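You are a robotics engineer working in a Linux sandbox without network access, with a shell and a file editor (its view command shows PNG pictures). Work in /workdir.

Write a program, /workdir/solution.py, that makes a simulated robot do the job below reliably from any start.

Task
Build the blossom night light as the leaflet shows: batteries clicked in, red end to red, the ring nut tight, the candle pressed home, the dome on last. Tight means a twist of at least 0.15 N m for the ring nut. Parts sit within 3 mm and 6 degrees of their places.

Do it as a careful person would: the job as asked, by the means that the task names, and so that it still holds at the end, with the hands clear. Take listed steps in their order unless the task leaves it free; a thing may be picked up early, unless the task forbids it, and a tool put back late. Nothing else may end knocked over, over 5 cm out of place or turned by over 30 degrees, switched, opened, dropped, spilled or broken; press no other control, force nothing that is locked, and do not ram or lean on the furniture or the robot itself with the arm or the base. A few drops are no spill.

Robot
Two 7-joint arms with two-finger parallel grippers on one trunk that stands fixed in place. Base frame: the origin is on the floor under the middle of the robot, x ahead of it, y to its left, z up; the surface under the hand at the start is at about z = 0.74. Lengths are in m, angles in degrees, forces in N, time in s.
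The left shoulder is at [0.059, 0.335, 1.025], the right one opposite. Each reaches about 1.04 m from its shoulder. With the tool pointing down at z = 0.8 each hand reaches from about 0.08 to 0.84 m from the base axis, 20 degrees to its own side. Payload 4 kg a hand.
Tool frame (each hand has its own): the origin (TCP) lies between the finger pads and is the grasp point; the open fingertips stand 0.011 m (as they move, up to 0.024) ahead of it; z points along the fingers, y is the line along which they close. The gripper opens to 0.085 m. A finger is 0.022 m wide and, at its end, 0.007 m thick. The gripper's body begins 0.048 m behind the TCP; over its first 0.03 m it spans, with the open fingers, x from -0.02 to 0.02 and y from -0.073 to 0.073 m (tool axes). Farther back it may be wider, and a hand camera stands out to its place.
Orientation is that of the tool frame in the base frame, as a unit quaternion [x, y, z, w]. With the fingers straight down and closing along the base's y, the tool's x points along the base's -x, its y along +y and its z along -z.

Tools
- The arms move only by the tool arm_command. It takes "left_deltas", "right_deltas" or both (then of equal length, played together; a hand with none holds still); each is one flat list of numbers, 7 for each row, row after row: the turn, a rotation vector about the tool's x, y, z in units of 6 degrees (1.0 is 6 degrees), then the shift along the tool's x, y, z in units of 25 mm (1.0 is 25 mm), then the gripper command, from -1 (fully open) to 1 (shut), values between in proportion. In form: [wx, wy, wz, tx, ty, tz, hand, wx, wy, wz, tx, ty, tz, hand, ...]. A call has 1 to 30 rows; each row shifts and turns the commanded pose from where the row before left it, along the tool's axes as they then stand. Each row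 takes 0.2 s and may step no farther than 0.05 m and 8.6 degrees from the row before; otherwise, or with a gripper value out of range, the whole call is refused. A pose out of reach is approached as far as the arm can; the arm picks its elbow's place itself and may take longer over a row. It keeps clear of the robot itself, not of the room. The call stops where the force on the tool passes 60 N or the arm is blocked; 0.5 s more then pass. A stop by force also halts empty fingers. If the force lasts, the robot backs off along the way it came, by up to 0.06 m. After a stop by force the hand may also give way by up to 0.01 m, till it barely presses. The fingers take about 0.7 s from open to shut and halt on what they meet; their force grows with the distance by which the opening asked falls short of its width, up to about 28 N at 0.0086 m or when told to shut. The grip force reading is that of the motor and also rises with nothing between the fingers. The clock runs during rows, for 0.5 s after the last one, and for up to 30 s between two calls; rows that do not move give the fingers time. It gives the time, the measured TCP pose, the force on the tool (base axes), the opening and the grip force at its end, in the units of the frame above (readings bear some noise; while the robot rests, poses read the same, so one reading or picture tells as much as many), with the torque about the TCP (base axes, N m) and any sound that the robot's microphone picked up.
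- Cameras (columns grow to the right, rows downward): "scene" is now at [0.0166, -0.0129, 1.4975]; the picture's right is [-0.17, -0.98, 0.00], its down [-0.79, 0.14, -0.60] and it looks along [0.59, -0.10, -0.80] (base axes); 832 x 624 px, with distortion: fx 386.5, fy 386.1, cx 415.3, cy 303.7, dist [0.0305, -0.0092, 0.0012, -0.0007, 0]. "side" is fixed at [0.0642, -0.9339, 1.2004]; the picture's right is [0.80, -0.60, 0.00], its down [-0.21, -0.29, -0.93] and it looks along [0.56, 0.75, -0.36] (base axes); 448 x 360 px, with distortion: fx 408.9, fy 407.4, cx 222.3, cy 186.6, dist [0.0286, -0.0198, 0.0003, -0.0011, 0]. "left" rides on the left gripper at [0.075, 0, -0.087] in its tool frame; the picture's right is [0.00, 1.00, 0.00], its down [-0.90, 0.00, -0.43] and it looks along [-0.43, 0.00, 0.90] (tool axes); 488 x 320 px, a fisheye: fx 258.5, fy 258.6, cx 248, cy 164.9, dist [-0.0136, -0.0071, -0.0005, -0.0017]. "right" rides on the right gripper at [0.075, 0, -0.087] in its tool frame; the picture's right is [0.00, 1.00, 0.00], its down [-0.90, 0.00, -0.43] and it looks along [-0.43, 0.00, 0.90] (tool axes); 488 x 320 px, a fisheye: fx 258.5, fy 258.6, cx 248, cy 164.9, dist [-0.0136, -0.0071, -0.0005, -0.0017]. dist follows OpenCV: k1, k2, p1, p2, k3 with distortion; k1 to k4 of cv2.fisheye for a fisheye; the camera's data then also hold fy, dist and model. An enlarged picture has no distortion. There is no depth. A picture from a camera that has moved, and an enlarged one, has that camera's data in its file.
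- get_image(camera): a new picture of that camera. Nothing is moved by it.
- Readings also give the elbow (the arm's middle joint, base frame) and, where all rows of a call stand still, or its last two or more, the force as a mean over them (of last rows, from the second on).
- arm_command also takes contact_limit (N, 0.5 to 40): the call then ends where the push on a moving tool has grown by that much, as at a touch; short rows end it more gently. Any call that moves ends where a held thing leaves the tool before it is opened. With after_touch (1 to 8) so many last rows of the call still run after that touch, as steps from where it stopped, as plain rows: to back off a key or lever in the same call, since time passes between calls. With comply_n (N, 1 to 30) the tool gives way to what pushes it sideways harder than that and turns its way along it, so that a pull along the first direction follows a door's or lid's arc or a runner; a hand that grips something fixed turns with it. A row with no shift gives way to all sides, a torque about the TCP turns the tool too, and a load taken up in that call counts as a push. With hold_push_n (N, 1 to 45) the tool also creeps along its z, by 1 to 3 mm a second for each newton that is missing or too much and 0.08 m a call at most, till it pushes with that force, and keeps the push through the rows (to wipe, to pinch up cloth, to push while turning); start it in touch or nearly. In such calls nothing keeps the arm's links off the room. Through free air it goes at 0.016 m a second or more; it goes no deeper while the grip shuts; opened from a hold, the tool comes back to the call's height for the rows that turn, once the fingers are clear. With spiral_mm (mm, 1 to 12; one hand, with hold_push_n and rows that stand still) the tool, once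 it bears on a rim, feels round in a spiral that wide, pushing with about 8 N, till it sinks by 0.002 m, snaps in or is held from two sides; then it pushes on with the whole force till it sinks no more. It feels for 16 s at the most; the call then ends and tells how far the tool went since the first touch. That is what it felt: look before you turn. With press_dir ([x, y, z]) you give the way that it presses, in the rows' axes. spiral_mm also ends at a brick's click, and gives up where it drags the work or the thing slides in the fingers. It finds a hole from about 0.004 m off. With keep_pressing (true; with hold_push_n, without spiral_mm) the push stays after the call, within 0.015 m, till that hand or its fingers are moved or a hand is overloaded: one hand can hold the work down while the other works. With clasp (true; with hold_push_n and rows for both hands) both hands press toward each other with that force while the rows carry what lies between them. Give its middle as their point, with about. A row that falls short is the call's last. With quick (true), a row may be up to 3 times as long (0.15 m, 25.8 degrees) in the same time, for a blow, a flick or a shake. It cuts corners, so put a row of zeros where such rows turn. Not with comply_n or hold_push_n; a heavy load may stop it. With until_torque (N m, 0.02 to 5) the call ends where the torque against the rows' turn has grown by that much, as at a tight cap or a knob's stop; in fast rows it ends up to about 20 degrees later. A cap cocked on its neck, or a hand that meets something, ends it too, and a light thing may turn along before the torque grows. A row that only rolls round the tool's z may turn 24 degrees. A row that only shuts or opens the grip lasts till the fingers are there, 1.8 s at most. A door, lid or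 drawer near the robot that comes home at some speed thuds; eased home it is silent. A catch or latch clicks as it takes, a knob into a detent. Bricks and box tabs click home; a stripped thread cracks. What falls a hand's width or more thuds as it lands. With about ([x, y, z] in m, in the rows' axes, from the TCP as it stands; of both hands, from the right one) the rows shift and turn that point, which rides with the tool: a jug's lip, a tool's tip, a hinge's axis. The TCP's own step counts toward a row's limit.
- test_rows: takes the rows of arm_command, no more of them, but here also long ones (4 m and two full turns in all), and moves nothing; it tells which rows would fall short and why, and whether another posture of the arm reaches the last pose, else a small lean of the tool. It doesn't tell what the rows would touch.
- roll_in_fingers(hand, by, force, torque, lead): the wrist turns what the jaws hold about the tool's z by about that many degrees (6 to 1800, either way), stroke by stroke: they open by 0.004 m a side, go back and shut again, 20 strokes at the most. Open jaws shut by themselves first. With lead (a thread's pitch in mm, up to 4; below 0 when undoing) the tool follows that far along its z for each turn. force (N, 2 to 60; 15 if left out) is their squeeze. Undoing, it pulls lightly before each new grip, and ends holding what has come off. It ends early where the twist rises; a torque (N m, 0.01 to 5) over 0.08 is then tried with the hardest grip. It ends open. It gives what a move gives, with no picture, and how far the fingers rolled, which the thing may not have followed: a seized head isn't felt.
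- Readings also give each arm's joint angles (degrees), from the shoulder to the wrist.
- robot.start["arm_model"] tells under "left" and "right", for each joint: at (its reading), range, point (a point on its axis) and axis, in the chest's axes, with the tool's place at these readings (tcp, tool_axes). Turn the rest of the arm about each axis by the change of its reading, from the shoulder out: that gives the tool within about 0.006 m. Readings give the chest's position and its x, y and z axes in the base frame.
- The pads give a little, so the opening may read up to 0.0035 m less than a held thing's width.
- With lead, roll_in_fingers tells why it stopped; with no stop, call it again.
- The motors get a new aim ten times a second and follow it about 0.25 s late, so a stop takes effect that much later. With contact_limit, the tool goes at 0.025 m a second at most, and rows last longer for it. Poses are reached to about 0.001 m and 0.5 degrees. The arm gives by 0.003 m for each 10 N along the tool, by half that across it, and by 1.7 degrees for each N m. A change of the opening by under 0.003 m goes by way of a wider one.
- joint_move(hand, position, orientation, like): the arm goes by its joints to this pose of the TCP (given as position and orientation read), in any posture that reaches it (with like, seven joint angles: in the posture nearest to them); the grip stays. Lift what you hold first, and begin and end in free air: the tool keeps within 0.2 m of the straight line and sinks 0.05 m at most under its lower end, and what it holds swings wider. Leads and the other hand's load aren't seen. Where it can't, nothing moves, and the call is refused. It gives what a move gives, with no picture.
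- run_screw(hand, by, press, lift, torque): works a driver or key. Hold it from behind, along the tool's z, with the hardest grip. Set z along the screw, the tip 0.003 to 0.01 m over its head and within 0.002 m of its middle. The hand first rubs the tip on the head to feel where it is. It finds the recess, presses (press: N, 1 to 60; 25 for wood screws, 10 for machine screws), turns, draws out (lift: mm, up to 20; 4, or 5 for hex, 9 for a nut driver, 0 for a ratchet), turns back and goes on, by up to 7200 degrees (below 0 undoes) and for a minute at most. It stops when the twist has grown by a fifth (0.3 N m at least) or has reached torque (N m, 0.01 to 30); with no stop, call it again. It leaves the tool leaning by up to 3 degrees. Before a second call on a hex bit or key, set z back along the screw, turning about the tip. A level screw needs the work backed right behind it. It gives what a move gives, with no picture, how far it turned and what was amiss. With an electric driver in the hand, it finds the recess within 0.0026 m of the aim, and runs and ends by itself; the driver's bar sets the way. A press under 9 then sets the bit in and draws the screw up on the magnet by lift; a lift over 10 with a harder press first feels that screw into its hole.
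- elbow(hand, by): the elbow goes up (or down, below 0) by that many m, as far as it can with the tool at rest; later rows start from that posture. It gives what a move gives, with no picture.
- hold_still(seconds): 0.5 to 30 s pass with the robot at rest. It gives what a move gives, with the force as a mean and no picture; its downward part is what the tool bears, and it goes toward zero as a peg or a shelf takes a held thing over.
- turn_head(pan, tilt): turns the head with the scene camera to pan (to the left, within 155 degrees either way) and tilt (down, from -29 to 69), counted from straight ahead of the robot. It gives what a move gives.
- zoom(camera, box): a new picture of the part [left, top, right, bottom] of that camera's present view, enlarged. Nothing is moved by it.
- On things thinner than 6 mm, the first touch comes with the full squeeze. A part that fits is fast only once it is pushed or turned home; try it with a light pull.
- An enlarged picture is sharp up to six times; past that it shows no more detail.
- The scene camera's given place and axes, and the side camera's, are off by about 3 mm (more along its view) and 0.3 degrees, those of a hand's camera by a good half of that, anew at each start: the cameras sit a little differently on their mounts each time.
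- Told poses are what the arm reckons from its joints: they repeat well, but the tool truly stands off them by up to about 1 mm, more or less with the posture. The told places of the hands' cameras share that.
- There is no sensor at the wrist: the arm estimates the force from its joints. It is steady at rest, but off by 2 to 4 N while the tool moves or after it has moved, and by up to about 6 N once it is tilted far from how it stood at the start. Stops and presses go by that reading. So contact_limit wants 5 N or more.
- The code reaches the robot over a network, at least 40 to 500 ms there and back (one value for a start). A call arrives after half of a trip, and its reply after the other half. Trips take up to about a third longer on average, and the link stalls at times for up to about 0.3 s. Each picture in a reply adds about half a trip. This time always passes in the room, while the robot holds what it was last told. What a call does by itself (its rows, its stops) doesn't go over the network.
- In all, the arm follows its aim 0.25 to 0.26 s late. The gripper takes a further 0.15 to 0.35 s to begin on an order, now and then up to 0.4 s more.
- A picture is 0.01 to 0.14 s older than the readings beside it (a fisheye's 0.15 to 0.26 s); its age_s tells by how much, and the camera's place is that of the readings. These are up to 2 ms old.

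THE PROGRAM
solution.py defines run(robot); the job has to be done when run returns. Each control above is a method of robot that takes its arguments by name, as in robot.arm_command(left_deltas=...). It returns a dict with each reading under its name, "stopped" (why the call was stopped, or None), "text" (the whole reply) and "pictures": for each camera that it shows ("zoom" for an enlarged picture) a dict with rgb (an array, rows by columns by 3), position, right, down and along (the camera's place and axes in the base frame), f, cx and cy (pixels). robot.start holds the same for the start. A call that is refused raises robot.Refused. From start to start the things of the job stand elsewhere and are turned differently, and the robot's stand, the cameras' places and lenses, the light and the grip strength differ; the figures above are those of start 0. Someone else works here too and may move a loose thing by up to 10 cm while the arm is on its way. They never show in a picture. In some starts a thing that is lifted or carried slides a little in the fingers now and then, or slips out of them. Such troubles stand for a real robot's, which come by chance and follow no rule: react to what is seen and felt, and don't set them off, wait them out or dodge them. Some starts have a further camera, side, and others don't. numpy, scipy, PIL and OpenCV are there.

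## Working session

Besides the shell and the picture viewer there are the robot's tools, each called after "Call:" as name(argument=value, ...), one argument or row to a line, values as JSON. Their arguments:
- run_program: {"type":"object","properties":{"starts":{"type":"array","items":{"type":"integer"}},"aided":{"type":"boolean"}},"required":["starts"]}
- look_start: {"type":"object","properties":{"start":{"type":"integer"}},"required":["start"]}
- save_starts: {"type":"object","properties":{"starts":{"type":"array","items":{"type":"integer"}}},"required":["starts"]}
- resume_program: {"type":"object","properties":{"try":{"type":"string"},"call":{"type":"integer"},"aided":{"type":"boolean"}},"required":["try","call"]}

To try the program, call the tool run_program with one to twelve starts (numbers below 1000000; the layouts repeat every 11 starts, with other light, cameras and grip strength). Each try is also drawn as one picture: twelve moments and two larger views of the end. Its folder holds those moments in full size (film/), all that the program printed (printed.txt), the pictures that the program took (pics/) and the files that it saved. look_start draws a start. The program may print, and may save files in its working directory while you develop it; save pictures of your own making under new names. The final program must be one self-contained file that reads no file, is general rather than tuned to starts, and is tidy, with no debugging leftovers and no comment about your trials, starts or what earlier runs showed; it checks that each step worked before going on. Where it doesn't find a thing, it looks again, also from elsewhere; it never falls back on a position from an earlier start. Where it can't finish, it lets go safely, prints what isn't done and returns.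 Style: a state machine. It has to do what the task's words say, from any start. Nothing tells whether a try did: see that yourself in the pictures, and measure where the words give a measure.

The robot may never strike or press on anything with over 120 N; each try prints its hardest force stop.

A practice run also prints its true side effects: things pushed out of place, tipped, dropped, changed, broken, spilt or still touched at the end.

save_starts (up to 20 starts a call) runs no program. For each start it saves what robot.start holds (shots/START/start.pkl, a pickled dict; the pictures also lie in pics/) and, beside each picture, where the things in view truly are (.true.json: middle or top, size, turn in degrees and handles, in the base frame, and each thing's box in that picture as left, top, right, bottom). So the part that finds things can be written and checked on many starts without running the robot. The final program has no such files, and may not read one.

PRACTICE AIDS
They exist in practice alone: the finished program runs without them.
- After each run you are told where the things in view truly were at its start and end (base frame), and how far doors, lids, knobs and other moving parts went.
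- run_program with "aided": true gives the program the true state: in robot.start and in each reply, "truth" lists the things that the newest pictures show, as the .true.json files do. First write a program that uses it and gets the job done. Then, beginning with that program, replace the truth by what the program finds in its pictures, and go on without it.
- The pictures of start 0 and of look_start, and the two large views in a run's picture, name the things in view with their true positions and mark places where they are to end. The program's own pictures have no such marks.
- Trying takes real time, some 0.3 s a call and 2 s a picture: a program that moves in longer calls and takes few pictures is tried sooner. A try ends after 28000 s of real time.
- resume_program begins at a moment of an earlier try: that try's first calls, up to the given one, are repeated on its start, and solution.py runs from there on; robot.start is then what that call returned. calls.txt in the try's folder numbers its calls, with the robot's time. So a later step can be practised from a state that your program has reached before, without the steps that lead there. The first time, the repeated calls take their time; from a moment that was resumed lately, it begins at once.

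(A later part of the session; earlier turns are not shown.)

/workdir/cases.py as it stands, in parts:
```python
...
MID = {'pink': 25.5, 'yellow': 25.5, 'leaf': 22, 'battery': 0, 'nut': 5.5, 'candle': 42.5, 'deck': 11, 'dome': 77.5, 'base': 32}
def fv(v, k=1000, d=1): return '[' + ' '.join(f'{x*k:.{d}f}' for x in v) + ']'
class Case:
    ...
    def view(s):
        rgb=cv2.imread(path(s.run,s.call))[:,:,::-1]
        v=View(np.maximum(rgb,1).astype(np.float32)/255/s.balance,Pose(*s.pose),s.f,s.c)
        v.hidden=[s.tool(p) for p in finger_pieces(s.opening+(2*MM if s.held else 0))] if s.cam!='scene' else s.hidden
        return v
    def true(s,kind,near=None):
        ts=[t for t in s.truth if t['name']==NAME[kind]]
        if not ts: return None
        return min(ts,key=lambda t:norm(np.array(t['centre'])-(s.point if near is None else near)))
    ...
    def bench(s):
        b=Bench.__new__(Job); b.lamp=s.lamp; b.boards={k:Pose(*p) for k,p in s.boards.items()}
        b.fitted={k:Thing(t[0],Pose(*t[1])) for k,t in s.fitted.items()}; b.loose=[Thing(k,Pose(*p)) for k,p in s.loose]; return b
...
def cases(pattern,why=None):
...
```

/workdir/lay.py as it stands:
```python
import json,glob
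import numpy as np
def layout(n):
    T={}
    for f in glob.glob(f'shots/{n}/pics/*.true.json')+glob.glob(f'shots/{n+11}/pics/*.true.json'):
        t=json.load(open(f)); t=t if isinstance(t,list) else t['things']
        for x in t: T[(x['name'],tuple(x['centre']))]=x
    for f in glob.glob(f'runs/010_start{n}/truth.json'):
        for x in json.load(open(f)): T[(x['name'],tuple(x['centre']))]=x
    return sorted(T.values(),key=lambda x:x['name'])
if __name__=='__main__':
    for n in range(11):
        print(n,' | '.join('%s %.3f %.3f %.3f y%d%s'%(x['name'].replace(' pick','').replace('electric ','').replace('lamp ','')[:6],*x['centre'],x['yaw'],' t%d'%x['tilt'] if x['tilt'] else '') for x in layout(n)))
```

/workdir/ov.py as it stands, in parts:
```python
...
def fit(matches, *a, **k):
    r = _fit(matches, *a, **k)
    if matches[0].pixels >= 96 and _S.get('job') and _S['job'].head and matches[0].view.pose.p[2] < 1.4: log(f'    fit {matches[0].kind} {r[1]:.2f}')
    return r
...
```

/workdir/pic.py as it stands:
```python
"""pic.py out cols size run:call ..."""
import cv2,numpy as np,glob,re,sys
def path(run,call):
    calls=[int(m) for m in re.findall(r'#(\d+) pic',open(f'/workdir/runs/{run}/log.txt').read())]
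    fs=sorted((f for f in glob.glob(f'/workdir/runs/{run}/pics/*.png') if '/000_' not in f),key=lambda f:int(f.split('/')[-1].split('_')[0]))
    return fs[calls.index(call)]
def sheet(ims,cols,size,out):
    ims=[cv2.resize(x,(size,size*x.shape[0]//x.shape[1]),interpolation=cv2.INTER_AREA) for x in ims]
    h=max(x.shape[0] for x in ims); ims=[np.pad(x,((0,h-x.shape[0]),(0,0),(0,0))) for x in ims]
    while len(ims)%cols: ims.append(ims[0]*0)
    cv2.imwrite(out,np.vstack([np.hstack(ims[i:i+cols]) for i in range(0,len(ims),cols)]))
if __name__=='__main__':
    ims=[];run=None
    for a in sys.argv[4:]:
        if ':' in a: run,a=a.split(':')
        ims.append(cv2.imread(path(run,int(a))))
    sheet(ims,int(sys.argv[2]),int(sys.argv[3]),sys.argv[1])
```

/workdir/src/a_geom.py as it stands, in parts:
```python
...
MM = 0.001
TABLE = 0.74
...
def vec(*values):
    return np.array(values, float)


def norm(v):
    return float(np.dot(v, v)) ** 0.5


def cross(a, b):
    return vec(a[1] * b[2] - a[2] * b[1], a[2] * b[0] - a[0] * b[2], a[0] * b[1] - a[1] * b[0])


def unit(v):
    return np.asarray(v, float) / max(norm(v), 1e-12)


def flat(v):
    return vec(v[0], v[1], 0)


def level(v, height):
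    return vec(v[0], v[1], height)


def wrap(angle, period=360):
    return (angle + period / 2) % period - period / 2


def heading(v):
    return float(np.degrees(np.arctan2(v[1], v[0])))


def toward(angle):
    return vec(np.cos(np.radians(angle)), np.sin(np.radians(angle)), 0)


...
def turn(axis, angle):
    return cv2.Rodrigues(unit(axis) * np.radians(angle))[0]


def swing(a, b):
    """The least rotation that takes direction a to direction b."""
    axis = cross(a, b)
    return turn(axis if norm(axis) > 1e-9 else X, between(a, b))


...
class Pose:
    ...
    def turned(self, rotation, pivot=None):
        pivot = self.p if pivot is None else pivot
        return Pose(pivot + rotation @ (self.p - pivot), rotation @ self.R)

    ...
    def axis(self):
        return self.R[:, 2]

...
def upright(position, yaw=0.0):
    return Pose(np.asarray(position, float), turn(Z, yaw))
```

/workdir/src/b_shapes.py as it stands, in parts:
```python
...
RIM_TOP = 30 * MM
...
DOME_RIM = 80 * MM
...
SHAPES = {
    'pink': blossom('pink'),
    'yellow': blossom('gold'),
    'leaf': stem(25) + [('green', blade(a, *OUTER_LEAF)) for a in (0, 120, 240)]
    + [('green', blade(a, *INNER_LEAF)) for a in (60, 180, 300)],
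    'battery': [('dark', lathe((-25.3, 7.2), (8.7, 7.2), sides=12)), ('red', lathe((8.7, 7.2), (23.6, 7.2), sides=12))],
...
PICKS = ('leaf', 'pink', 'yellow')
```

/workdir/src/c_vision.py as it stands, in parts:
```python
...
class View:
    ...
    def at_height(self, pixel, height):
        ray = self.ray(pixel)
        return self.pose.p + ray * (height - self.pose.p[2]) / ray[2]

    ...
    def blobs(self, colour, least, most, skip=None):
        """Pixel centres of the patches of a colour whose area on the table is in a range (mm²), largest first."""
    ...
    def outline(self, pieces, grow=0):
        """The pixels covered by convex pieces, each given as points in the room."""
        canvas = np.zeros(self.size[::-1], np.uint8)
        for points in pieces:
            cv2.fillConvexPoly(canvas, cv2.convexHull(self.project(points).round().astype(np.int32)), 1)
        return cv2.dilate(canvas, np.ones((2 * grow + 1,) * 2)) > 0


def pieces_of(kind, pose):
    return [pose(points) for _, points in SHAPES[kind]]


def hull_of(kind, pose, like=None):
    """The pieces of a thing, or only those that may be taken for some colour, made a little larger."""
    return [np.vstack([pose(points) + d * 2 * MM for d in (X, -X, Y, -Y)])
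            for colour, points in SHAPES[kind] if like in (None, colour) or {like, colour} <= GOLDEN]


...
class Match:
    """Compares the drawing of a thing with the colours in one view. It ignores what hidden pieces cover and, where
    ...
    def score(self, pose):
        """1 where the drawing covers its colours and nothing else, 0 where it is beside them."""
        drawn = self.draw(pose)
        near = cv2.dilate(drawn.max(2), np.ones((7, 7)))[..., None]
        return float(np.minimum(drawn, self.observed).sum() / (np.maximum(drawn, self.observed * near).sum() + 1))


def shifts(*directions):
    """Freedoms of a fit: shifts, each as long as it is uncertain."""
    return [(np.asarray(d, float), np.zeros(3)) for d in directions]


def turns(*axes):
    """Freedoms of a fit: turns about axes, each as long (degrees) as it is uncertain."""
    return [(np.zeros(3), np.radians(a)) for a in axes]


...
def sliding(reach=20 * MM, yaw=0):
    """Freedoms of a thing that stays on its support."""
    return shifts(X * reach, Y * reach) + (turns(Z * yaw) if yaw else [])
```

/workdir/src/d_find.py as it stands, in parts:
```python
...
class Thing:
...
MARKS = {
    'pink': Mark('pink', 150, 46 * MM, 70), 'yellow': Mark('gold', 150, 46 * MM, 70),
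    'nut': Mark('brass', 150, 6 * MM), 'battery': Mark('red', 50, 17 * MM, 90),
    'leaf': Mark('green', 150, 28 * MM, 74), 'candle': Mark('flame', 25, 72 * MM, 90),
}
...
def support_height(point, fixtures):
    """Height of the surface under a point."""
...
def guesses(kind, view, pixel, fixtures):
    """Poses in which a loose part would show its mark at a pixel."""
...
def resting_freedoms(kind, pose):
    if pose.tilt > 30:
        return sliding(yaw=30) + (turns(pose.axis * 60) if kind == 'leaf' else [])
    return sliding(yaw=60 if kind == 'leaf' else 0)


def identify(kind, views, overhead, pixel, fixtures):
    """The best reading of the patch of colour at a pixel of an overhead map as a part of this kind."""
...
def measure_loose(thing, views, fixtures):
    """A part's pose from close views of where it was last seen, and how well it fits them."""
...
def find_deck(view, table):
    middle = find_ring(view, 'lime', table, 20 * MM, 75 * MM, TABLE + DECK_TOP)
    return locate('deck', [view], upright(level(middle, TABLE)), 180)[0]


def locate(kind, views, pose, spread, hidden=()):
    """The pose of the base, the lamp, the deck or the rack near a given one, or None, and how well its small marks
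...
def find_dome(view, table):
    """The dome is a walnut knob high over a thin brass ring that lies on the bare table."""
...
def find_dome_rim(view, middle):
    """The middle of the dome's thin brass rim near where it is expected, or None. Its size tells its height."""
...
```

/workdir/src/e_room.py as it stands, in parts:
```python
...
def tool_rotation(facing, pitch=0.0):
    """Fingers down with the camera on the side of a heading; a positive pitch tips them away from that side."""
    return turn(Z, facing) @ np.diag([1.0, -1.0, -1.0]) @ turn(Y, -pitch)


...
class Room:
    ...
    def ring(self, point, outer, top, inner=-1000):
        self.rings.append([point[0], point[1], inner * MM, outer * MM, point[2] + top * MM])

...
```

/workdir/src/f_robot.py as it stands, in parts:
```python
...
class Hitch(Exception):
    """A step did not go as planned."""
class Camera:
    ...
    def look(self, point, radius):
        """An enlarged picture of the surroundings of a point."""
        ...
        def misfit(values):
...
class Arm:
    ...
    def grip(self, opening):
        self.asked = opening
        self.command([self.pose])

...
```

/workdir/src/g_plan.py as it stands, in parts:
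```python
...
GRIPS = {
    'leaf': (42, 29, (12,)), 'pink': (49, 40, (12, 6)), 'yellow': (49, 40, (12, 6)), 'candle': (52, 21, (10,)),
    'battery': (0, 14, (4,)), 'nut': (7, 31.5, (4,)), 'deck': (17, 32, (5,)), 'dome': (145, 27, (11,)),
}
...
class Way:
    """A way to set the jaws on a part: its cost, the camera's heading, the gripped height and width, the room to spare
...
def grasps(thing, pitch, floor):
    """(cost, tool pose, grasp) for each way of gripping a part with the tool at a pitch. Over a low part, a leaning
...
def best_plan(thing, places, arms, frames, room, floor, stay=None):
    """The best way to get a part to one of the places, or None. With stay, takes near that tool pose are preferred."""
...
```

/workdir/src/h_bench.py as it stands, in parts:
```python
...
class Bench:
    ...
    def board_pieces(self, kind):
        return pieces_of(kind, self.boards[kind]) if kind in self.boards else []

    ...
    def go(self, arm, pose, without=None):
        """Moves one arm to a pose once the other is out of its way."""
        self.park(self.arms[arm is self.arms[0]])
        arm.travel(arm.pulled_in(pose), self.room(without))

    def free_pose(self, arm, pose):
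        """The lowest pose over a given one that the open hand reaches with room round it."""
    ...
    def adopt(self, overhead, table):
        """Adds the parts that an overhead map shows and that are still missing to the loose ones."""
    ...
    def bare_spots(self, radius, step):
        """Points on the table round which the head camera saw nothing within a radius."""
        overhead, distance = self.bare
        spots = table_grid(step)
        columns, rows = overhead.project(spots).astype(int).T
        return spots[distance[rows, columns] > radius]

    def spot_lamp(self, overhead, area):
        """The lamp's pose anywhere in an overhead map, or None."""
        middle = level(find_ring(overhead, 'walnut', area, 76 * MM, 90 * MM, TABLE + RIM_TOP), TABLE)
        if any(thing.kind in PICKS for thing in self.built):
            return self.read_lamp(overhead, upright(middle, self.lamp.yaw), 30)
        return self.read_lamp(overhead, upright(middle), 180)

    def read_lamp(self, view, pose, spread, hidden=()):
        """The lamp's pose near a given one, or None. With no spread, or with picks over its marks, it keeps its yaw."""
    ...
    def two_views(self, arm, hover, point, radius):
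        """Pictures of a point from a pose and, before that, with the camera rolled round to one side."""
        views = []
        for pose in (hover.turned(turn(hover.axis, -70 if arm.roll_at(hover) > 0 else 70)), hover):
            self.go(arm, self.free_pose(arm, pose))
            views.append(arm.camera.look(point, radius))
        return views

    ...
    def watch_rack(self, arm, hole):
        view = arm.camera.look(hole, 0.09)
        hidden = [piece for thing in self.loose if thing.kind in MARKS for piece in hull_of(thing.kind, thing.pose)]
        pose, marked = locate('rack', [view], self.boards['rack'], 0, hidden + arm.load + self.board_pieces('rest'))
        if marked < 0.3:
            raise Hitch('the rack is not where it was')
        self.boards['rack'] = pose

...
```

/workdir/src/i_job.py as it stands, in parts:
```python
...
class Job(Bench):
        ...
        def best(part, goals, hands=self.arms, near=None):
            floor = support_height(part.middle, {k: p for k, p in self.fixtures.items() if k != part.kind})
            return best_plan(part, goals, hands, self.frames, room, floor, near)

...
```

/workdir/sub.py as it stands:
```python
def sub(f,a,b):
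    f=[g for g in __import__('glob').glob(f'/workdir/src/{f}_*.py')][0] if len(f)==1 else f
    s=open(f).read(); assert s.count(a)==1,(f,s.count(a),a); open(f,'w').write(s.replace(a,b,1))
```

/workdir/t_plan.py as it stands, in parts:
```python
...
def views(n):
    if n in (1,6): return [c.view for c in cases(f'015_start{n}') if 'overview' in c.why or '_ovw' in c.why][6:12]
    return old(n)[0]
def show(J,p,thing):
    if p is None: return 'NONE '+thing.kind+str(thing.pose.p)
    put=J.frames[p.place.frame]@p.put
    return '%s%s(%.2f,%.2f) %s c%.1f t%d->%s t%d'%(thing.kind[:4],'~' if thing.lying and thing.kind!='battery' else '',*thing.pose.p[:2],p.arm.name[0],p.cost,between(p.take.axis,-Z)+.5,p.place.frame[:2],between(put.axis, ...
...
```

View /workdir/v/a.png

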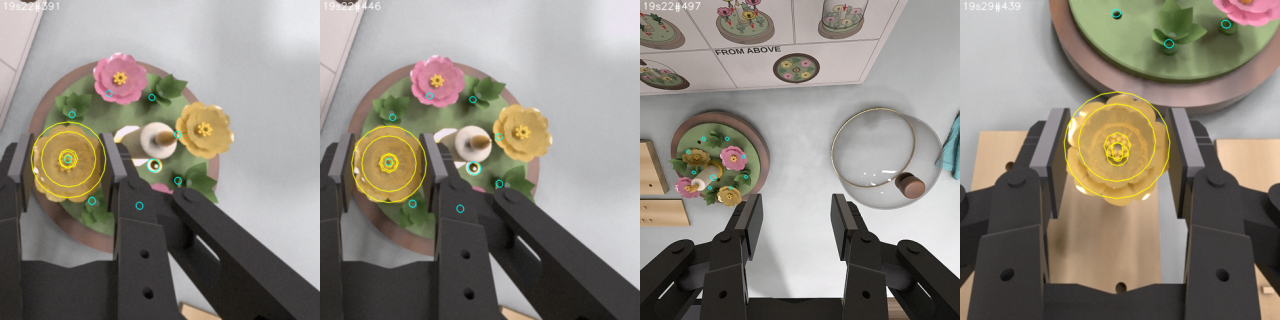

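```bash
cd /workdir && cat src/a_geom.py | sed -n 1,112p; cat sub.py; grep -m3 'survey' runs/019_start26/log.txt | cut -c1-150; grep 'survey' runs/019_start26/log.txt | sed -n 3,4p | cut -c1-150
```

```text
"""Builds the blossom night light with a two-armed robot.

The head camera finds the parts, the hand cameras measure each one before it is gripped, while it is held and after
it is let go, and a small planner picks the hand, the grip and, where needed, a stop on the way. Lengths are in
metres and angles in degrees, in the robot's base frame, unless a name says otherwise.
"""
import contextlib
import enum
import functools
import itertools
from dataclasses import dataclass, field

import cv2
import numpy as np
from scipy import ndimage, optimize
from scipy.spatial.transform import Rotation

# ---------------------------------------------------------------------------------------------------- geometry

MM = 0.001
TABLE = 0.74
X, Y, Z = np.eye(3)


def vec(*values):
    return np.array(values, float)


def norm(v):
    return float(np.dot(v, v)) ** 0.5


def cross(a, b):
    return vec(a[1] * b[2] - a[2] * b[1], a[2] * b[0] - a[0] * b[2], a[0] * b[1] - a[1] * b[0])


def unit(v):
    return np.asarray(v, float) / max(norm(v), 1e-12)


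def flat(v):
    return vec(v[0], v[1], 0)


def level(v, height):
    return vec(v[0], v[1], height)


def wrap(angle, period=360):
    return (angle + period / 2) % period - period / 2


def heading(v):
    return float(np.degrees(np.arctan2(v[1], v[0])))


def toward(angle):
    return vec(np.cos(np.radians(angle)), np.sin(np.radians(angle)), 0)


def between(a, b):
    return float(np.degrees(np.arctan2(norm(cross(a, b)), np.dot(a, b))))


def turn(axis, angle):
    return cv2.Rodrigues(unit(axis) * np.radians(angle))[0]


def swing(a, b):
    """The least rotation that takes direction a to direction b."""
    axis = cross(a, b)
    return turn(axis if norm(axis) > 1e-9 else X, between(a, b))


@dataclass
class Pose:
    p: np.ndarray
    R: np.ndarray = field(default_factory=lambda: np.eye(3))

    def __matmul__(self, other):
        return Pose(self.p + self.R @ other.p, self.R @ other.R)

    def __call__(self, points):
        return np.asarray(points, float) @ self.R.T + self.p

    def __add__(self, shift):
        return Pose(self.p + shift, self.R)

    def inverse(self):
        return Pose(-self.R.T @ self.p, self.R.T)

    def turned(self, rotation, pivot=None):
        pivot = self.p if pivot is None else pivot
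        return Pose(pivot + rotation @ (self.p - pivot), rotation @ self.R)

    @property
    def axis(self):
        return self.R[:, 2]

    @property
    def yaw(self):
        return heading(self.R[:, 0])

    @property
    def tilt(self):
        return between(self.axis, Z)


def upright(position, yaw=0.0):
    return Pose(np.asarray(position, float), turn(Z, yaw))


def sub(f,a,b):
    f=[g for g in __import__('glob').glob(f'/workdir/src/{f}_*.py')][0] if len(f)==1 else f
    s=open(f).read(); assert s.count(a)==1,(f,s.count(a),a); open(f,'w').write(s.replace(a,b,1))
survey 5s boards {'rack': ('[644.6 46.0 740.0]', 89.9), 'rest': ('[528.3 51.6 740.0]', 88.2), 'leaflet': ('[764.9 -197.6 740.0]', -0.5)} 
survey 4s boards {'rack': ('[650.0 45.7 740.0]', 90.3), 'rest': ('[533.3 50.5 740.0]', 88.3), 'leaflet': ('[772.2 -199.3 740.0]', -0.2)} 
survey 3s boards {'rack': ('[650.1 45.6 740.0]', 90.0), 'rest': ('[533.4 50.3 740.0]', 88.3), 'leaflet': ('[772.0 -199.1 740.0]', -0.3)} 
survey 3s boards {'rack': ('[650.1 45.6 740.0]', 90.0), 'rest': ('[533.4 50.3 740.0]', 88.3), 'leaflet': ('[772.0 -199.1 740.0]', -0.3)} 
survey 4s boards {'rack': ('[650.1 45.6 740.0]', 90.0), 'rest': ('[533.5 50.4 740.0]', 88.3), 'leaflet': ('[771.8 -198.9 740.0]', -0.2)} 
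```

```bash
cd /workdir && cp -r src src_019 && cat > e_edit8.py <<'E'
from sub import sub
# ---- d_find
sub('d', '''    @property
    def middle(self):
        return self.pose(Z * MARKS[self.kind].height) if self.kind in MARKS else self.pose.p
''', '''    @property
    def inverted(self):
        return self.pose.tilt > 140

    @property
    def middle(self):
        return self.pose(Z * MARKS[self.kind].height) if self.kind in MARKS else self.pose.p

    @property
    def lowest(self):
        return np.vstack(pieces_of(self.kind, self.pose))[:, 2].min()
''')
sub('d', '''    floors = {support_height(view''', '''    if kind in PICKS:
        rotations += [turn(Y, 180) @ turn(Z, spin) for spin in spins]
    floors = {support_height(view''')
sub('d', '''def resting_freedoms(kind, pose):
    if pose.tilt > 30:''', '''def resting_freedoms(kind, pose):
    if 30 < pose.tilt < 140:''')
sub('d', '''def identify(kind, views, overhead, pixel, fixtures):
    """The best reading of the patch of colour at a pixel of an overhead map as a part of this kind."""
    poses = list(guesses(kind, overhead, pixel, fixtures))
    if not poses:
        return Thing(kind, Pose(np.zeros(3)), 0)
    wide = [Match(kind, view, poses[0], margin=45 * MM) for view in views]
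    poses.sort(key=lambda pose: -sum(match.score(pose) for match in wide))
    found = []
    for pose in [pose for pose in poses if pose.tilt < 30][:2] + [pose for pose in poses if pose.tilt > 30][:2]:
        matches = [Match(kind, view, pose, pixels=64) for view in views]
''', '''def identify(kind, views, overhead, pixel, fixtures, others=()):
    """The best reading of the patch of colour at a pixel of an overhead map as a part of this kind."""
    poses = list(guesses(kind, overhead, pixel, fixtures))
    if not poses:
        return Thing(kind, Pose(np.zeros(3)), 0)
    wide = [Match(kind, view, poses[0], margin=45 * MM, behind=others) for view in views]
    poses.sort(key=lambda pose: -sum(match.score(pose) for match in wide))
    found = []
    for pose in [pose for stance in range(3) for pose in [p for p in poses if round(p.tilt / 90) == stance][:2]]:
        matches = [Match(kind, view, pose, pixels=64, behind=others) for view in views]
''')
sub('d', '''def measure_loose(thing, views, fixtures):
    """A part's pose from close views of where it was last seen, and how well it fits them."""
    mark = MARKS[thing.kind]
    overhead = views[-1].overhead(thing.middle, (0.06, 0.06), 0.4 * MM)
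    pixels = sorted(overhead.blobs(mark.colour, mark.least, 9000), key=lambda p: norm(p - np.array(overhead.size) / 2))
    found = [identify(thing.kind, views, overhead, pixel, fixtures) for pixel in pixels[:3]]
''', '''def measure_loose(thing, views, fixtures, built):
    """A part's pose from close views of where it was last seen, and how well it fits them."""
    mark = MARKS[thing.kind]
    overhead = views[-1].overhead(thing.middle, (0.06, 0.06), 0.4 * MM)
    skip = overhead.outline([piece for other in built for piece in hull_of(other.kind, other.pose, mark.colour)])
    pixels = sorted(overhead.blobs(mark.colour, mark.least, 9000, skip),
                    key=lambda pixel: norm(pixel - np.array(overhead.size) / 2))
    found = [identify(thing.kind, views, overhead, pixel, fixtures, built) for pixel in pixels[:3]]
''')
sub('d', '''    matches = [Match(best.kind, view, best.pose, 8 * MM, 128) for view in views]''',
 '''    matches = [Match(best.kind, view, best.pose, 8 * MM, 128, behind=built) for view in views]''')
sub('d', '''    propped = fit(matches, resting[0], freedoms + shifts(Z * 5 * MM) + turns(X * 8, Y * 8), best.middle, (3, 2, 1, 1, 1))
    return propped if propped[1] > resting[1] + (0.03 if best.lying and best.kind in PICKS else 0.1) else resting
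''', '''    freedoms += shifts(Z * 5 * MM) + turns(X * 8, Y * 8)
    propped = fit(matches, resting[0], freedoms, best.middle, (3, 2, 1, 1, 1))
    gain = propped[1] - resting[1] - (0.03 if best.lying and best.kind in PICKS else 0.1)
    return propped if gain > 0 and Thing(best.kind, propped[0]).lowest > TABLE - 4 * MM else resting
''')
E
python3 e_edit8.py; cat > t_meas.py <<'E'
from cases import *
"""t_meas.py pattern [kinds]: reruns measure_loose on the recorded pairs of views"""
cs=[c for c in cases(sys.argv[1]) if 'two_views' in c.why]
kinds=sys.argv[2].split(',') if len(sys.argv)>2 else list(MARKS)
for a,b in zip(cs,cs[1:]):
    if a.run!=b.run or not np.allclose(a.point,b.point) or b.call-a.call>4: continue
    bn=b.bench()
    th=min(bn.loose,key=lambda t:norm(t.pose(Z*GRIPS[t.kind][0]*MM*.8)-b.point))
    if th.kind not in kinds: continue
    t0=time.time(); pose,score=measure_loose(th,[a.view,b.view],bn.fixtures,[t for t in bn.built if t.kind in MARKS])
    c=pose(Z*MID[th.kind]*MM); t=b.true(th.kind,c) or a.true(th.kind,c)
    e=c-t['centre'] if t else np.zeros(3)
    if os.environ.get('A') or norm(e)>2.7*MM or score<.7 or (th.kind in PICKS and abs(pose.tilt-t['tilt'])>5):
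        print(b.tag,th.kind,f's{score:.2f} t{pose.tilt:.0f}/{t and t["tilt"]}',fv(e),f'{time.time()-t0:.1f}s')
E
OMP_NUM_THREADS=1 python3 t_meas.py '019_start2[2789]' pink,yellow,leaf & OMP_NUM_THREADS=1 python3 t_meas.py '019_start3*' pink,yellow,leaf; wait
```

```text
(no output)
```

```bash
cd /workdir && python3 - <<'E'
from cases import *
cs=cases('019_start30')
import collections
print(collections.Counter(tuple(c.why) for c in cs).most_common(8))
E
```

```text
[(('bring', 'take', 'g', 'measure', 'two_views'), 34), (('run', 'g', 'tighten', 'g', 'watch_lamp'), 30), (('recover', 'g', 'survey', '_ovw', 'overview'), 24), (('fit_blossom', 'fit_pick', 'bring', 'take', 'search'), 24), (('take', 'g', 'survey', '_ovw', 'overview'), 18), (('bring', 'take', 'grip', 'g', 'watch_load'), 15), (('g', 'prepare', 'calibrate', '_ovw', 'overview'), 12), (('fit_pick', 'plant', 'approach', 'g', 'watch_lamp'), 7)]
```

```bash
cd /workdir && A=1 OMP_NUM_THREADS=1 python3 t_meas.py '019_start28' pink,yellow & A=1 OMP_NUM_THREADS=1 python3 t_meas.py '019_start30' pink,yellow; wait; cat t_sur2.py | head -30
```

```text
19s30#300 yellow s0.93 t1/1 [-0.2 0.6 -0.5] 0.4s
19s30#319 pink s0.93 t1/0 [-0.4 0.7 -0.5] 0.4s
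19s30#339 yellow s0.92 t1/0 [-0.3 1.1 -0.5] 0.4s
19s30#355 pink s0.93 t2/0 [-0.6 1.1 -0.5] 0.4s
19s30#375 pink s0.93 t1/0 [-0.3 -0.3 -0.5] 0.3s
19s30#393 yellow s0.89 t180/180 [-0.7 -0.3 -1.0] 0.4s
19s30#408 yellow s0.87 t180/180 [0.2 0.4 -1.0] 0.5s
19s28#285 yellow s0.93 t0/0 [1.0 0.8 -0.5] 0.3s
19s28#303 yellow s0.92 t1/0 [1.2 0.7 -0.5] 0.3s
19s28#324 pink s0.92 t2/0 [1.3 2.2 -0.5] 0.3s
19s28#339 pink s0.92 t2/0 [1.0 0.2 -0.5] 0.3s
19s28#357 pink s0.88 t180/180 [0.7 -0.3 -1.0] 0.3s
19s28#372 pink s0.84 t180/180 [-1.5 -0.7 -1.0] 0.4s
19s28#377 pink s0.87 t70/70 [-0.1 1.4 0.4] 0.4s
19s28#394 pink s0.92 t1/0 [0.1 -0.4 -0.5] 0.3s
19s28#422 pink s0.88 t180/180 [-1.9 -1.1 -1.0] 0.3s
19s28#434 pink s0.85 t180/180 [-2.1 -0.7 -1.0] 0.3s
"""survey on recorded overview sets (runs with cases.pkl and the 010 set)"""
from cases import *
from lay import layout
from dev import load
class Fake:
    class Refused(Exception): pass
def old(n):
    cs=[load(f) for f in sorted(glob.glob(f'runs/010_start{n}/pics/*.png'))[4:11]]
    cam=Camera(None,'scene',cs[0])
    vs=[View(np.maximum(c['rgb'],1).astype(np.float32)/255,Camera.told(c),c['f'],[c['cx'],c['cy']]) for c in cs[1:]]
    cam.balance_on(vs,table_grid(.015)); return vs,cam.balance
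def report(tag,b,truth,dt):
    out=[]; used=set()
    for t in b.loose+[Thing('base',b.lamp)]:
        c=t.pose(Z*MID[t.kind]*MM); ts=[x for x in truth if x['name']==NAME[t.kind]]
        if not ts: out.append('GHOST '+t.kind+fv(c)); continue
        x=min(ts,key=lambda x:norm(np.array(x['centre'])-c)); e=norm(np.array(x['centre'])-c)*1000; used.add(tuple(x['centre']))
        bad=e>14 or (t.kind in PICKS+('candle',) and (x['tilt']>30)!=t.lying)
        if t.kind in('base','deck'): out.append('%s e%.0f y%.1f'%(t.kind,e,wrap(t.pose.yaw-x['yaw'])))
        elif bad or t.score<.6: out.append('%s%s%s e%.0f s%.2f'%('BAD ' if bad else '',t.kind,'~'*t.lying,e,t.score))
    miss=[x['name']+fv(x['centre'],1000,0) for x in truth if x['name'] in NAME.values() and tuple(x['centre']) not in used and not any(norm(flat(np.array(x['centre'])-t.middle))<.02 for t in b.built)]
    print(tag,'%.0fs'%dt,len(b.loose),list(b.boards),' | '.join(out),'MISSING' if miss else '',*miss)
if __name__=='__main__':
  if sys.argv[1]=='old':
    for n in (0,2,3,4,5,7,8,9,10):
        b=Bench.__new__(Job); b.lamp=None; b.fitted={}; b.loose=[]; b.boards={}; vs,bal=old(n); t0=time.time(); b.survey(vs); report(f'{n} {fv(bal,1,2)}',b,layout(n),time.time()-t0)
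  else:
    cs=[c for c in cases(sys.argv[1]) if 'overview' in c.why or '_ovw' in c.why]
    for i in range(0,len(cs)-5,6):
        g=cs[i:i+6]; b=g[0].bench()
```

```bash
cd /workdir && cat > e_edit9.py <<'E'
from sub import sub
sub('d', '''def locate(kind, views, pose, spread, hidden=()):
    """The pose of the base, the lamp, the deck or the rack near a given one, or None, and how well its small marks
    show. Its outline tells where it is, and the marks tell its yaw within a spread."""
    outlines = [Match(kind, view, pose, 30 * MM, 160, hidden) for view in views]
    pose, score = fit(outlines, pose, sliding(yaw=10 * (kind == 'rack')), sigmas=(8, 8, 5, 3, 2, 1))
    if score < 0.65:
        return None, 0
    marks = [Match(kind + ' marks', view, pose, 15 * MM, 200, hidden) for view in views]
    starts = [pose.turned(turn(Z, a)) for a in np.arange(-spread, spread + 1, 5)]
    pose = min(starts, key=lambda start: sum(norm(match.misfit(start, 3)) for match in marks))
    pose, _ = fit(marks + outlines * (kind != 'rack'), pose, sliding(yaw=20), sigmas=(5, 3, 2, 1, 1))
    return pose, max(match.score(pose) for match in marks)
''', '''def locate(kind, views, pose, spread, hidden=(), propped=False):
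    """The pose of the base, the lamp, the deck or the rack near a given one, or None, and how well its small marks
    show. Its outline tells where it is, and the marks tell its yaw within a spread. Unless propped, it lies level."""
    freedoms = sliding() + (shifts(Z * 20 * MM) + turns(X * 10, Y * 10)) * propped
    for _ in range(1 + 2 * propped):
        outlines = [Match(kind, view, pose, 30 * MM, 160, hidden) for view in views]
        pose, score = fit(outlines, pose, freedoms + turns(Z * 10) * (kind == 'rack'), sigmas=(8, 8, 5, 3, 2, 1))
    if score < 0.65:
        return None, 0
    marks = [Match(kind + ' marks', view, pose, 15 * MM, 200, hidden) for view in views]
    starts = [pose.turned(turn(pose.axis, a)) for a in np.arange(-spread, spread + 1, 5)]
    pose = min(starts, key=lambda start: sum(norm(match.misfit(start, 3)) for match in marks))
    pose, _ = fit(marks + outlines * (kind != 'rack'), pose, freedoms + turns(pose.axis * 20), sigmas=(5, 3, 2, 1, 1))
    return pose, max(match.score(pose) for match in marks)


def measure_deck(views, pose, hidden):
    """The pose of the loose deck from close views, whether it lies on the table or on other things, and its score."""
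    resting = locate('deck', views, upright(level(pose.p, TABLE)), 180, hidden)
    propped = locate('deck', views, pose, 180, hidden, propped=True) if resting[1] < 0.7 else resting
    return propped if propped[1] > resting[1] + 0.08 else resting
''')
E
python3 e_edit9.py; cat > t_deck.py <<'E'
from cases import *
cs=[c for c in cases(sys.argv[1]) if 'two_views' in c.why]
for a,b in zip(cs,cs[1:]):
    if a.run!=b.run or not np.allclose(a.point,b.point) or b.call-a.call>4: continue
    bn=b.bench()
    th=min(bn.loose,key=lambda t:norm(t.pose(Z*GRIPS[t.kind][0]*MM*.8)-b.point))
    if th.kind!='deck': continue
    s=b.tag
    for pr in (False,True):
        t0=time.time(); pose,score=locate('deck',[a.view,b.view],th.pose,180,[],pr)
        if pose is None: s+=' None'; continue
        c=pose(Z*11*MM); t=b.true('deck',c)
        s+=f' | s{score:.2f} t{pose.tilt:.0f}/{t["tilt"]} y{wrap(pose.yaw-t["yaw"]):.0f} {fv(c-t["centre"])} {time.time()-t0:.1f}s'
    print(s)
E
OMP_NUM_THREADS=1 python3 t_deck.py '019_start2[4579]'
```

```text
19s24#74 | s0.76 t0/0 y0 [-0.1 0.2 0.0] 0.6s | s0.73 t1/0 y0 [-0.5 0.2 -0.7] 1.1s
19s25#86 | s0.73 t0/0 y-0 [1.3 0.9 0.0] 0.6s | s0.72 t0/0 y0 [1.2 0.6 -0.9] 1.0s
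19s25#105 | s0.07 t0/17 y-19 [-0.6 4.3 -21.0] 0.6s | s0.58 t17/17 y-0 [0.7 0.0 -0.3] 1.1s
19s25#118 | s0.04 t0/17 y-14 [-0.9 4.0 -21.0] 0.6s | s0.58 t17/17 y-0 [0.7 -0.0 -0.6] 1.1s
19s25#131 | s0.04 t0/17 y-14 [-0.6 4.2 -21.0] 0.6s | s0.58 t17/17 y-0 [0.6 -0.1 -0.5] 1.0s
19s25#144 | s0.04 t0/17 y-14 [-1.1 4.0 -21.0] 0.6s | s0.59 t17/17 y-0 [0.3 -0.0 -0.5] 1.1s
19s27#73 | s0.71 t0/0 y0 [0.6 -0.5 0.0] 0.4s | s0.73 t1/0 y0 [0.5 -0.5 -0.3] 0.7s
19s27#93 | s0.73 t0/0 y0 [0.4 0.0 0.0] 0.4s | s0.72 t0/0 y0 [0.4 -0.2 -0.9] 0.8s
19s29#105 | s0.74 t0/0 y-0 [1.0 0.5 0.0] 0.5s | s0.75 t0/0 y-0 [0.7 0.4 -1.0] 0.9s
19s29#122 | s0.75 t0/0 y-0 [0.8 -0.0 0.0] 0.5s | s0.74 t0/0 y-0 [0.6 -0.1 -0.7] 0.8s
```

```bash
cd /workdir && cat > e_edit10.py <<'E'
from sub import sub
# ---- vision
sub('c', '''        self.pieces = SHAPES[kind]
''', '''        self.pieces = SHAPES[kind] if isinstance(kind, str) else kind
''')
sub('c', '''    """Compares the drawing of a thing with the colours in one view. It ignores what hidden pieces cover and, where
    other things are behind it, their colours."""''', '''    """Compares the drawing of a kind of thing, or of a list of pieces, with the colours in one view. It ignores what
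    hidden pieces cover and, where other things are behind it, their colours."""''')
sub('d', '''def find_dome(view, table):
    """The dome is a walnut knob high over a thin brass ring that lies on the bare table."""
''', '''def find_dome(view, table, lamp=None):
    """The dome is a walnut knob high over a thin brass ring that lies on the bare table. Once it has been over the
    lamp, a knob near there will do."""
''')
sub('d', '''    score, pose = max(found, key=lambda entry: entry[0], default=(0, None))
    return pose if score > 0.6 else None
''', '''        pose = upright(level(view.at_height(pixel, TABLE + RIM_TOP + 143 * MM), TABLE + RIM_TOP))
        if lamp and norm(flat(pose.p - lamp.p)) < 0.2:
            pose, score = fit([Match('knob', view, pose)], pose, sliding())
            found.append((score, pose))
    score, pose = max(found, key=lambda entry: entry[0], default=(0, None))
    return pose if score > 0.6 else None


def measure_dome(views, pose):
    """The dome's pose from close views of its knob, and its score. Off the table, its rim tells how it leans."""
    for freedoms in (sliding() + shifts(Z * 20 * MM), sliding() + shifts(Z * 5 * MM)):
        matches = [Match('knob', view, pose, 35 * MM, 128) for view in views]
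        pose, score = fit(matches, pose, freedoms, sigmas=(10, 6, 3, 2, 1, 1))
    if abs(pose.p[2] - TABLE) < 4 * MM:
        return fit(matches, upright(level(pose.p, TABLE)), sliding(), sigmas=(2, 1, 1))
    knob, leans = pose(Z * 143 * MM), [Z] + [Z + toward(a) * k for k in (0.13, 0.26) for a in range(0, 360, 30)]
    rim, share = max((find_dome_rim(views[-1], knob - unit(lean) * 141 * MM) for lean in leans), key=lambda r: r[1])
    return pose.turned(swing(pose.axis, knob - rim), knob) if share > 0.4 else pose, score
''')
sub('d', '''    """The middle of the dome's thin brass rim near where it is expected, or None. Its size tells its height."""''',
 '''    """The middle of the dome's thin brass rim near where it is expected, and the share of the rim that is seen. Its
    size tells its height."""''')
sub('d', '''    if on_rim.mean() < 0.4:
        return None
    return view.pose.p + (middle + flat(circle) - view.pose.p) * DOME_RIM / circle[2]
''', '''    if abs(circle[2] - DOME_RIM) > 12 * MM:
        return middle, 0
    return view.pose.p + (middle + flat(circle) - view.pose.p) * DOME_RIM / circle[2], on_rim.mean()
''')
sub('d', '''def is_free_standing(''', '''def settled(thing):
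    """A part as it comes to rest when it is let go: a pick's stem sinks to the table."""
    excess = thing.pose.tilt - MARKS[thing.kind].lean if thing.kind in PICKS and thing.lying else 0
    return Thing(thing.kind, thing.pose.turned(turn(cross(thing.pose.axis, Z), excess), thing.middle))


def is_free_standing(''')
# ---- room
sub('e', '''            for outer, top in ((81, 85), (72, 112), (50, 131), (14, 155)):
                self.ring(pose.p, outer, top)
        elif kind == 'deck':
            self.ring(pose.p, 75, 10)
            self.ring(pose.p, 16, 22)
        elif kind == 'nut':
            self.ring(pose.p, 16, 11)
        elif kind in BEADS:
            for height, radius in BEADS[kind]:
''', '''            pass
        elif kind in BEADS:
            for height, radius in BEADS[kind]:
''')
sub('e', '''        elif kind == 'dome':
            pass
''', '')
sub('e', '''# Slender parts as (height, radius) pairs in mm along their axes.
BEADS = {
''', '''# Round parts as (height, radius) pairs in mm along their axes.
BEADS = {
    'dome': ((85, 81), (112, 72), (131, 50), (155, 14)), 'deck': ((10, 75), (22, 16)), 'nut': ((11, 16),),
''')
# ---- plan
sub('g', '''    """A part in the fingers: its pose and the gripped point in the tool frame, its width and the opening before."""''',
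 '''    """A part in the fingers: its pose and the gripped point in the tool frame, its width, and the opening before and
    after the grip."""''')
sub('g', '''    opening: float

    @property
    def blindness''', '''    opening: float
    closed: float = 0.0

    @property
    def blindness''')
sub('g', '''    ways = []
    for facing in''', '''    if thing.inverted:
        return [Way(0, facing, 12, 12, 10) for facing in range(0, 360, 15)]
    ways = []
    for facing in''')
sub('g', '''def grasps(thing, pitch, floor):''', '''def grasps(thing, pitch):''')
sub('g', '''    depths = GRIPS[thing.kind][2]
''', '''    depths, floor = GRIPS[thing.kind][2], max(thing.lowest, TABLE)
''')
sub('g', '''        gripped = thing.pose.turned(turn(Z, way.skew) if thing.lying else swing(thing.pose.axis, Z), point)
        rotation = turn(thing.pose.axis, way.roll) @ tool_rotation(way.facing, pitch)
''', '''        gripped = thing.pose.turned(turn(Z, way.skew), point)
        rotation = turn(thing.pose.axis, way.roll) if thing.lying else swing(Z, thing.pose.axis)
        rotation = rotation @ tool_rotation(way.facing, pitch)
''')
sub('g', '''    if grasp.kind == 'battery':
        local = tool.axis''', '''    if goal.tilt > 30:
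        local = tool.axis''')
sub('g', '''def best_plan(thing, places, arms, frames, room, floor, stay=None):''', '''def best_plan(thing, places, arms, frames, room, stay=None):''')
sub('g', '''grasps(thing, pitch, floor):
            standing''', '''grasps(thing, pitch):
            standing''')
sub('f', '''    def is_at(self''', '''    @property
    def load_has_slid(self):
        return abs(self.opening - self.held.closed) > 0.4 * MM

    def is_at(self''')
# ---- bench
sub('h', '''        self.lamp = self.spot_lamp(overhead, area) or self.lamp
        if self.lamp is None:
            raise Hitch('the base is not to be seen')
        self.loose = []
        for kind, find, where in (('deck', find_deck, area), ('dome', find_dome, table)):
            pose = None if kind in self.fitted else find(overhead, where)
            self.loose += [Thing(kind, pose)] if pose else []
        self.adopt(overhead, table)
''', '''        deck = None if 'deck' in self.fitted else find_deck(overhead, area)
        self.lamp = self.spot_lamp(overhead, area, hull_of('deck', deck) if deck else ()) or self.lamp
        if self.lamp is None:
            raise Hitch('the base is not to be seen')
        dome = None if 'dome' in self.fitted else find_dome(overhead, table, self.lamp if self.dome_taken else None)
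        self.loose = [Thing(kind, pose) for kind, pose in (('deck', deck), ('dome', dome)) if pose]
        self.adopt(overhead, table)
''')
sub('h', '''        self.bare = None
''', '''        self.bare = None
        self.dome_taken = False
''')
sub('h', '''    def spot_lamp(self, overhead, area):''', '''    def spot_lamp(self, overhead, area, hidden):''')
sub('h', '''upright(middle, self.lamp.yaw), 30)
        return self.read_lamp(overhead, upright(middle), 180)
''', '''upright(middle, self.lamp.yaw), 30, hidden)
        return self.read_lamp(overhead, upright(middle), 180, hidden)
''')
sub('h', '''            if seen and (spread == 0 or (marked < 0.35 and any(thing.kind in PICKS for thing in parts))):
                return upright(seen.p, pose.yaw)
''', '''            if seen and spread == 0:
                return upright(seen.p, pose.yaw)
            if seen and any(thing.kind in BLOSSOMS for thing in parts):
                rough = self.turned_to_blossoms(view, upright(seen.p, pose.yaw), spread, hidden)
                return seen if marked > 0.35 and abs(wrap(seen.yaw - rough.yaw)) < 4 else rough
            if seen and marked < 0.35 and any(thing.kind in PICKS for thing in parts):
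                return upright(seen.p, pose.yaw)
''')
sub('h', '''    def glance_at_lamp(self):
        """Checks with the head camera that the lamp still stands where it did."""
        overhead = self.head.look(self.lamp.p + Z * RIM_TOP, 0.2).overhead(self.lamp.p, (0.25, 0.25), MM)
        seen = self.spot_lamp(overhead, ~overhead.outline(self.board_pieces('leaflet')))
        if seen and (norm(seen.p - self.lamp.p) > 5 * MM or abs(wrap(seen.yaw - self.lamp.yaw)) > 5):
            self.lamp = seen
''', '''    def turned_to_blossoms(self, view, pose, spread, hidden):
        """A pose of the lamp, turned within a spread if the planted blossoms then fit a picture clearly better."""
        heads = [(colour, thing.pose(points)) for thing in self.fitted.values() if thing.kind in BLOSSOMS
                 for colour, points in SHAPES[thing.kind] if colour != 'green']
        match = Match(heads, view, pose, 40 * MM, 128, hidden)
        best = max((pose.turned(turn(Z, angle)) for angle in range(-spread, spread + 1)), key=match.score)
        return best if match.score(best) > match.score(pose) + 0.15 else pose

    def glance_at_lamp(self, arm):
        """Checks with the head camera that the lamp still stands where it did. Returns whether it is to be seen."""
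        overhead = self.head.look(self.lamp.p + Z * RIM_TOP, 0.2).overhead(self.lamp.p, (0.25, 0.25), MM)
        seen = self.spot_lamp(overhead, ~overhead.outline(self.board_pieces('leaflet')), arm.load)
        if seen and (norm(seen.p - self.lamp.p) > 5 * MM or abs(wrap(seen.yaw - self.lamp.yaw)) > 5):
            self.lamp = seen
        return seen is not None
''')
sub('b', '''PICKS = ('leaf', 'pink', 'yellow')''', '''BLOSSOMS = ('pink', 'yellow')
PICKS = ('leaf', *BLOSSOMS)''')
sub('h', '''        size = {'deck': 0.12, 'dome': 0.07}.get(thing.kind, 0.06)
        views = self.two_views(arm, hover, thing.pose(Z * GRIPS[thing.kind][0] * MM * 0.8), size)
        if thing.kind == 'deck':
            pose, score = locate('deck', views, thing.pose, 180)
        elif thing.kind == 'dome':
            matches = [Match('knob', view, thing.pose, 25 * MM, 128) for view in views]
            pose, score = fit(matches, thing.pose, sliding(), sigmas=(10, 6, 3, 2, 1, 1))
        else:
            for chosen in (views, views[1:], views[:1]):
                pose, score = measure_loose(thing, chosen, self.fixtures)
                if score > 0.6:
                    break
        if score < 0.45:
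            raise Hitch(f'the {thing.kind} is not where it was')
        thing.pose = pose
''', '''        size, higher = {'deck': (0.13, 0.04), 'dome': (0.13, 0.04)}.get(thing.kind, (0.06, 0))
        views = self.two_views(arm, hover + Z * higher, thing.pose(Z * GRIPS[thing.kind][0] * MM * 0.8), size)
        if thing.kind == 'deck':
            pose, score = measure_deck(views, thing.pose, pieces_of('post', self.lamp))
        elif thing.kind == 'dome':
            pose, score = measure_dome(views, thing.pose)
        else:
            built = [other for other in self.built if other.kind in MARKS]
            for chosen in (views, views[1:], views[:1]):
                pose, score = measure_loose(thing, chosen, self.fixtures, built)
                if score > 0.6:
                    break
        if score < 0.4:
            raise Hitch(f'the {thing.kind} is not where it was')
        thing.pose = pose
''')
sub('h', '''    def watch_rack(self, arm, hole):
''', '''    def watch_rack(self, arm, hole):
        """Updates the rack's pose with a hand's camera, if that sees enough of it."""
''')
sub('h', '''        if marked < 0.3:
            raise Hitch('the rack is not where it was')
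        self.boards['rack'] = pose
''', '''        if marked > 0.3:
            self.boards['rack'] = pose
''')
sub('h', '''            rim = find_dome_rim(view, expected)
            if rim is not None:
''', '''            rim, share = find_dome_rim(view, expected)
            if share > 0.4:
''')
sub('h', '''        if since != 'gripped':
            swings = {'carried': (3, 0.7), 'pushed': (6, 4), 'sighted': (0.3, 0.3)}[since]
            freedoms = shifts(across * MM, closing * 0.4 * MM, Z * 2 * MM) + turns(closing * swings[0], across * swings[1])
''', '''        if since != 'gripped':
            pitch, roll = {'carried': (3, 5 if arm.load_has_slid else 0.7), 'pushed': (6, 4), 'sighted': (0.3, 0.3)}[since]
            freedoms = shifts(across * MM, closing * 0.4 * MM, Z * 2 * MM) + turns(closing * pitch, across * roll)
''')
sub('h', '''        behind = min(self.bare_spots(0.035, 0.02), key=lambda spot: norm(spot - vec(0.55, 0.05 * arm.side, TABLE)))
        spot, sight = behind + 0.2 * (eye - behind), unit(behind - eye)
        planes = []
        for side in sorted((-45, 45), key=lambda side: abs(wrap(side - heading(arm.pose.R[:, 0])))):
            rotation = tool_rotation(heading(sight) + side)
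            rotation = swing(rotation @ grasp.pose.axis, Z) @ rotation
            self.go(arm, Pose(spot - rotation @ grasp.pose.p, rotation))
            part = arm.pose @ grasp.pose
            match = Match(grasp.kind, self.head.look(part(Z * 0.025), 0.08), part, pixels=128, hidden=arm.fingers)
            freedoms = shifts(*match.view.pose.R.T[:2] * 4 * MM) + turns(sight * 10, cross(sight, Z) * 3)
            seen, score = fit([match], part, freedoms, arm.pose(grasp.point), (6, 4, 2, 2, 1, 1))
            planes += [cross(sight, seen.axis) @ arm.pose.R] * (score > 0.4)
''', '''        behind = min(self.bare_spots(0.03, 0.02), key=lambda spot: norm(spot - vec(0.7, 0, TABLE)))
        spot, planes = behind + 0.27 * (eye - behind), []
        for side in sorted((-60, 60), key=lambda side: abs(wrap(side - heading(arm.pose.R[:, 0])))):
            rotation = tool_rotation(heading(spot - eye) + side)
            if grasp.pose.axis[0] < 0:
                rotation = swing(rotation @ grasp.pose.axis, Z) @ rotation
            self.go(arm, self.free_pose(arm, Pose(spot - rotation @ grasp.pose.p, rotation)))
            part = arm.pose @ grasp.pose
            sight = unit(part(Z * 0.025) - eye)
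            match = Match(grasp.kind, self.head.look(part(Z * 0.025), 0.08), part, pixels=128, hidden=arm.fingers,
                          behind=[thing for thing in self.loose + self.built if thing.kind in MARKS])
            freedoms = shifts(*match.view.pose.R.T[:2] * 4 * MM) + turns(sight * 10, unit(cross(sight, part.axis)) * 3)
            seen, score = fit([match], part, freedoms, arm.pose(grasp.point), (8, 6, 4, 2, 2, 1, 1))
            planes += [cross(sight, seen.axis) @ arm.pose.R] * (score > 0.4)
''')
sub('h', '''        for x, y in itertools.product((0.7, 0.45), (-0.35, -0.1, 0.15, 0.35)):
            spot = vec(x, y, TABLE)
''', '''        for spot in [self.lamp.p, *vec(*itertools.product((0.7, 0.4), (-0.35, -0.1, 0.15, 0.35), [TABLE]))]:
''')
E
python3 e_edit10.py && sed -n 60,85p src/e_room.py
```

```text
            self.add(thing.kind, thing.pose)
        self.rings = np.array(self.rings).reshape(-1, 5)

    def ring(self, point, outer, top, inner=-1000):
        self.rings.append([point[0], point[1], inner * MM, outer * MM, point[2] + top * MM])

    def add(self, kind, pose):
        boxes = {'rack': ((0, 0, 18), (118, 56), 0), 'rest': ((0, 0, 6), (115, 37.5), 0),
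                 'leaflet': ((95, 0, 140), (100, 215), 1.4)}
        if kind in boxes:
            middle, half, slope = boxes[kind]
            self.boxes.append((Pose(pose(vec(*middle) * MM), pose.R).inverse(), vec(*half) * MM, slope))
        if kind == 'rest':
            self.ring(pose(X * 90 * MM), 11, 20)
            for peg in block((-35, -17, 17, 35), (-18, 18), (0,)):
                self.ring(pose(peg), 3, 10)
        elif kind == 'base':
            self.ring(pose.p, 90, 30, inner=61)
            self.ring(pose.p, 9, 64)
            self.ring(pose(KEY), 3, 43)
            self.ring(pose(SWITCH), 12, 22)
        elif kind in BEADS:
            for height, radius in BEADS[kind]:
                self.ring(pose(Z * height * MM), radius, radius * np.sin(np.radians(pose.tilt)))

    def hand_clearance(self, tool, opening):
```

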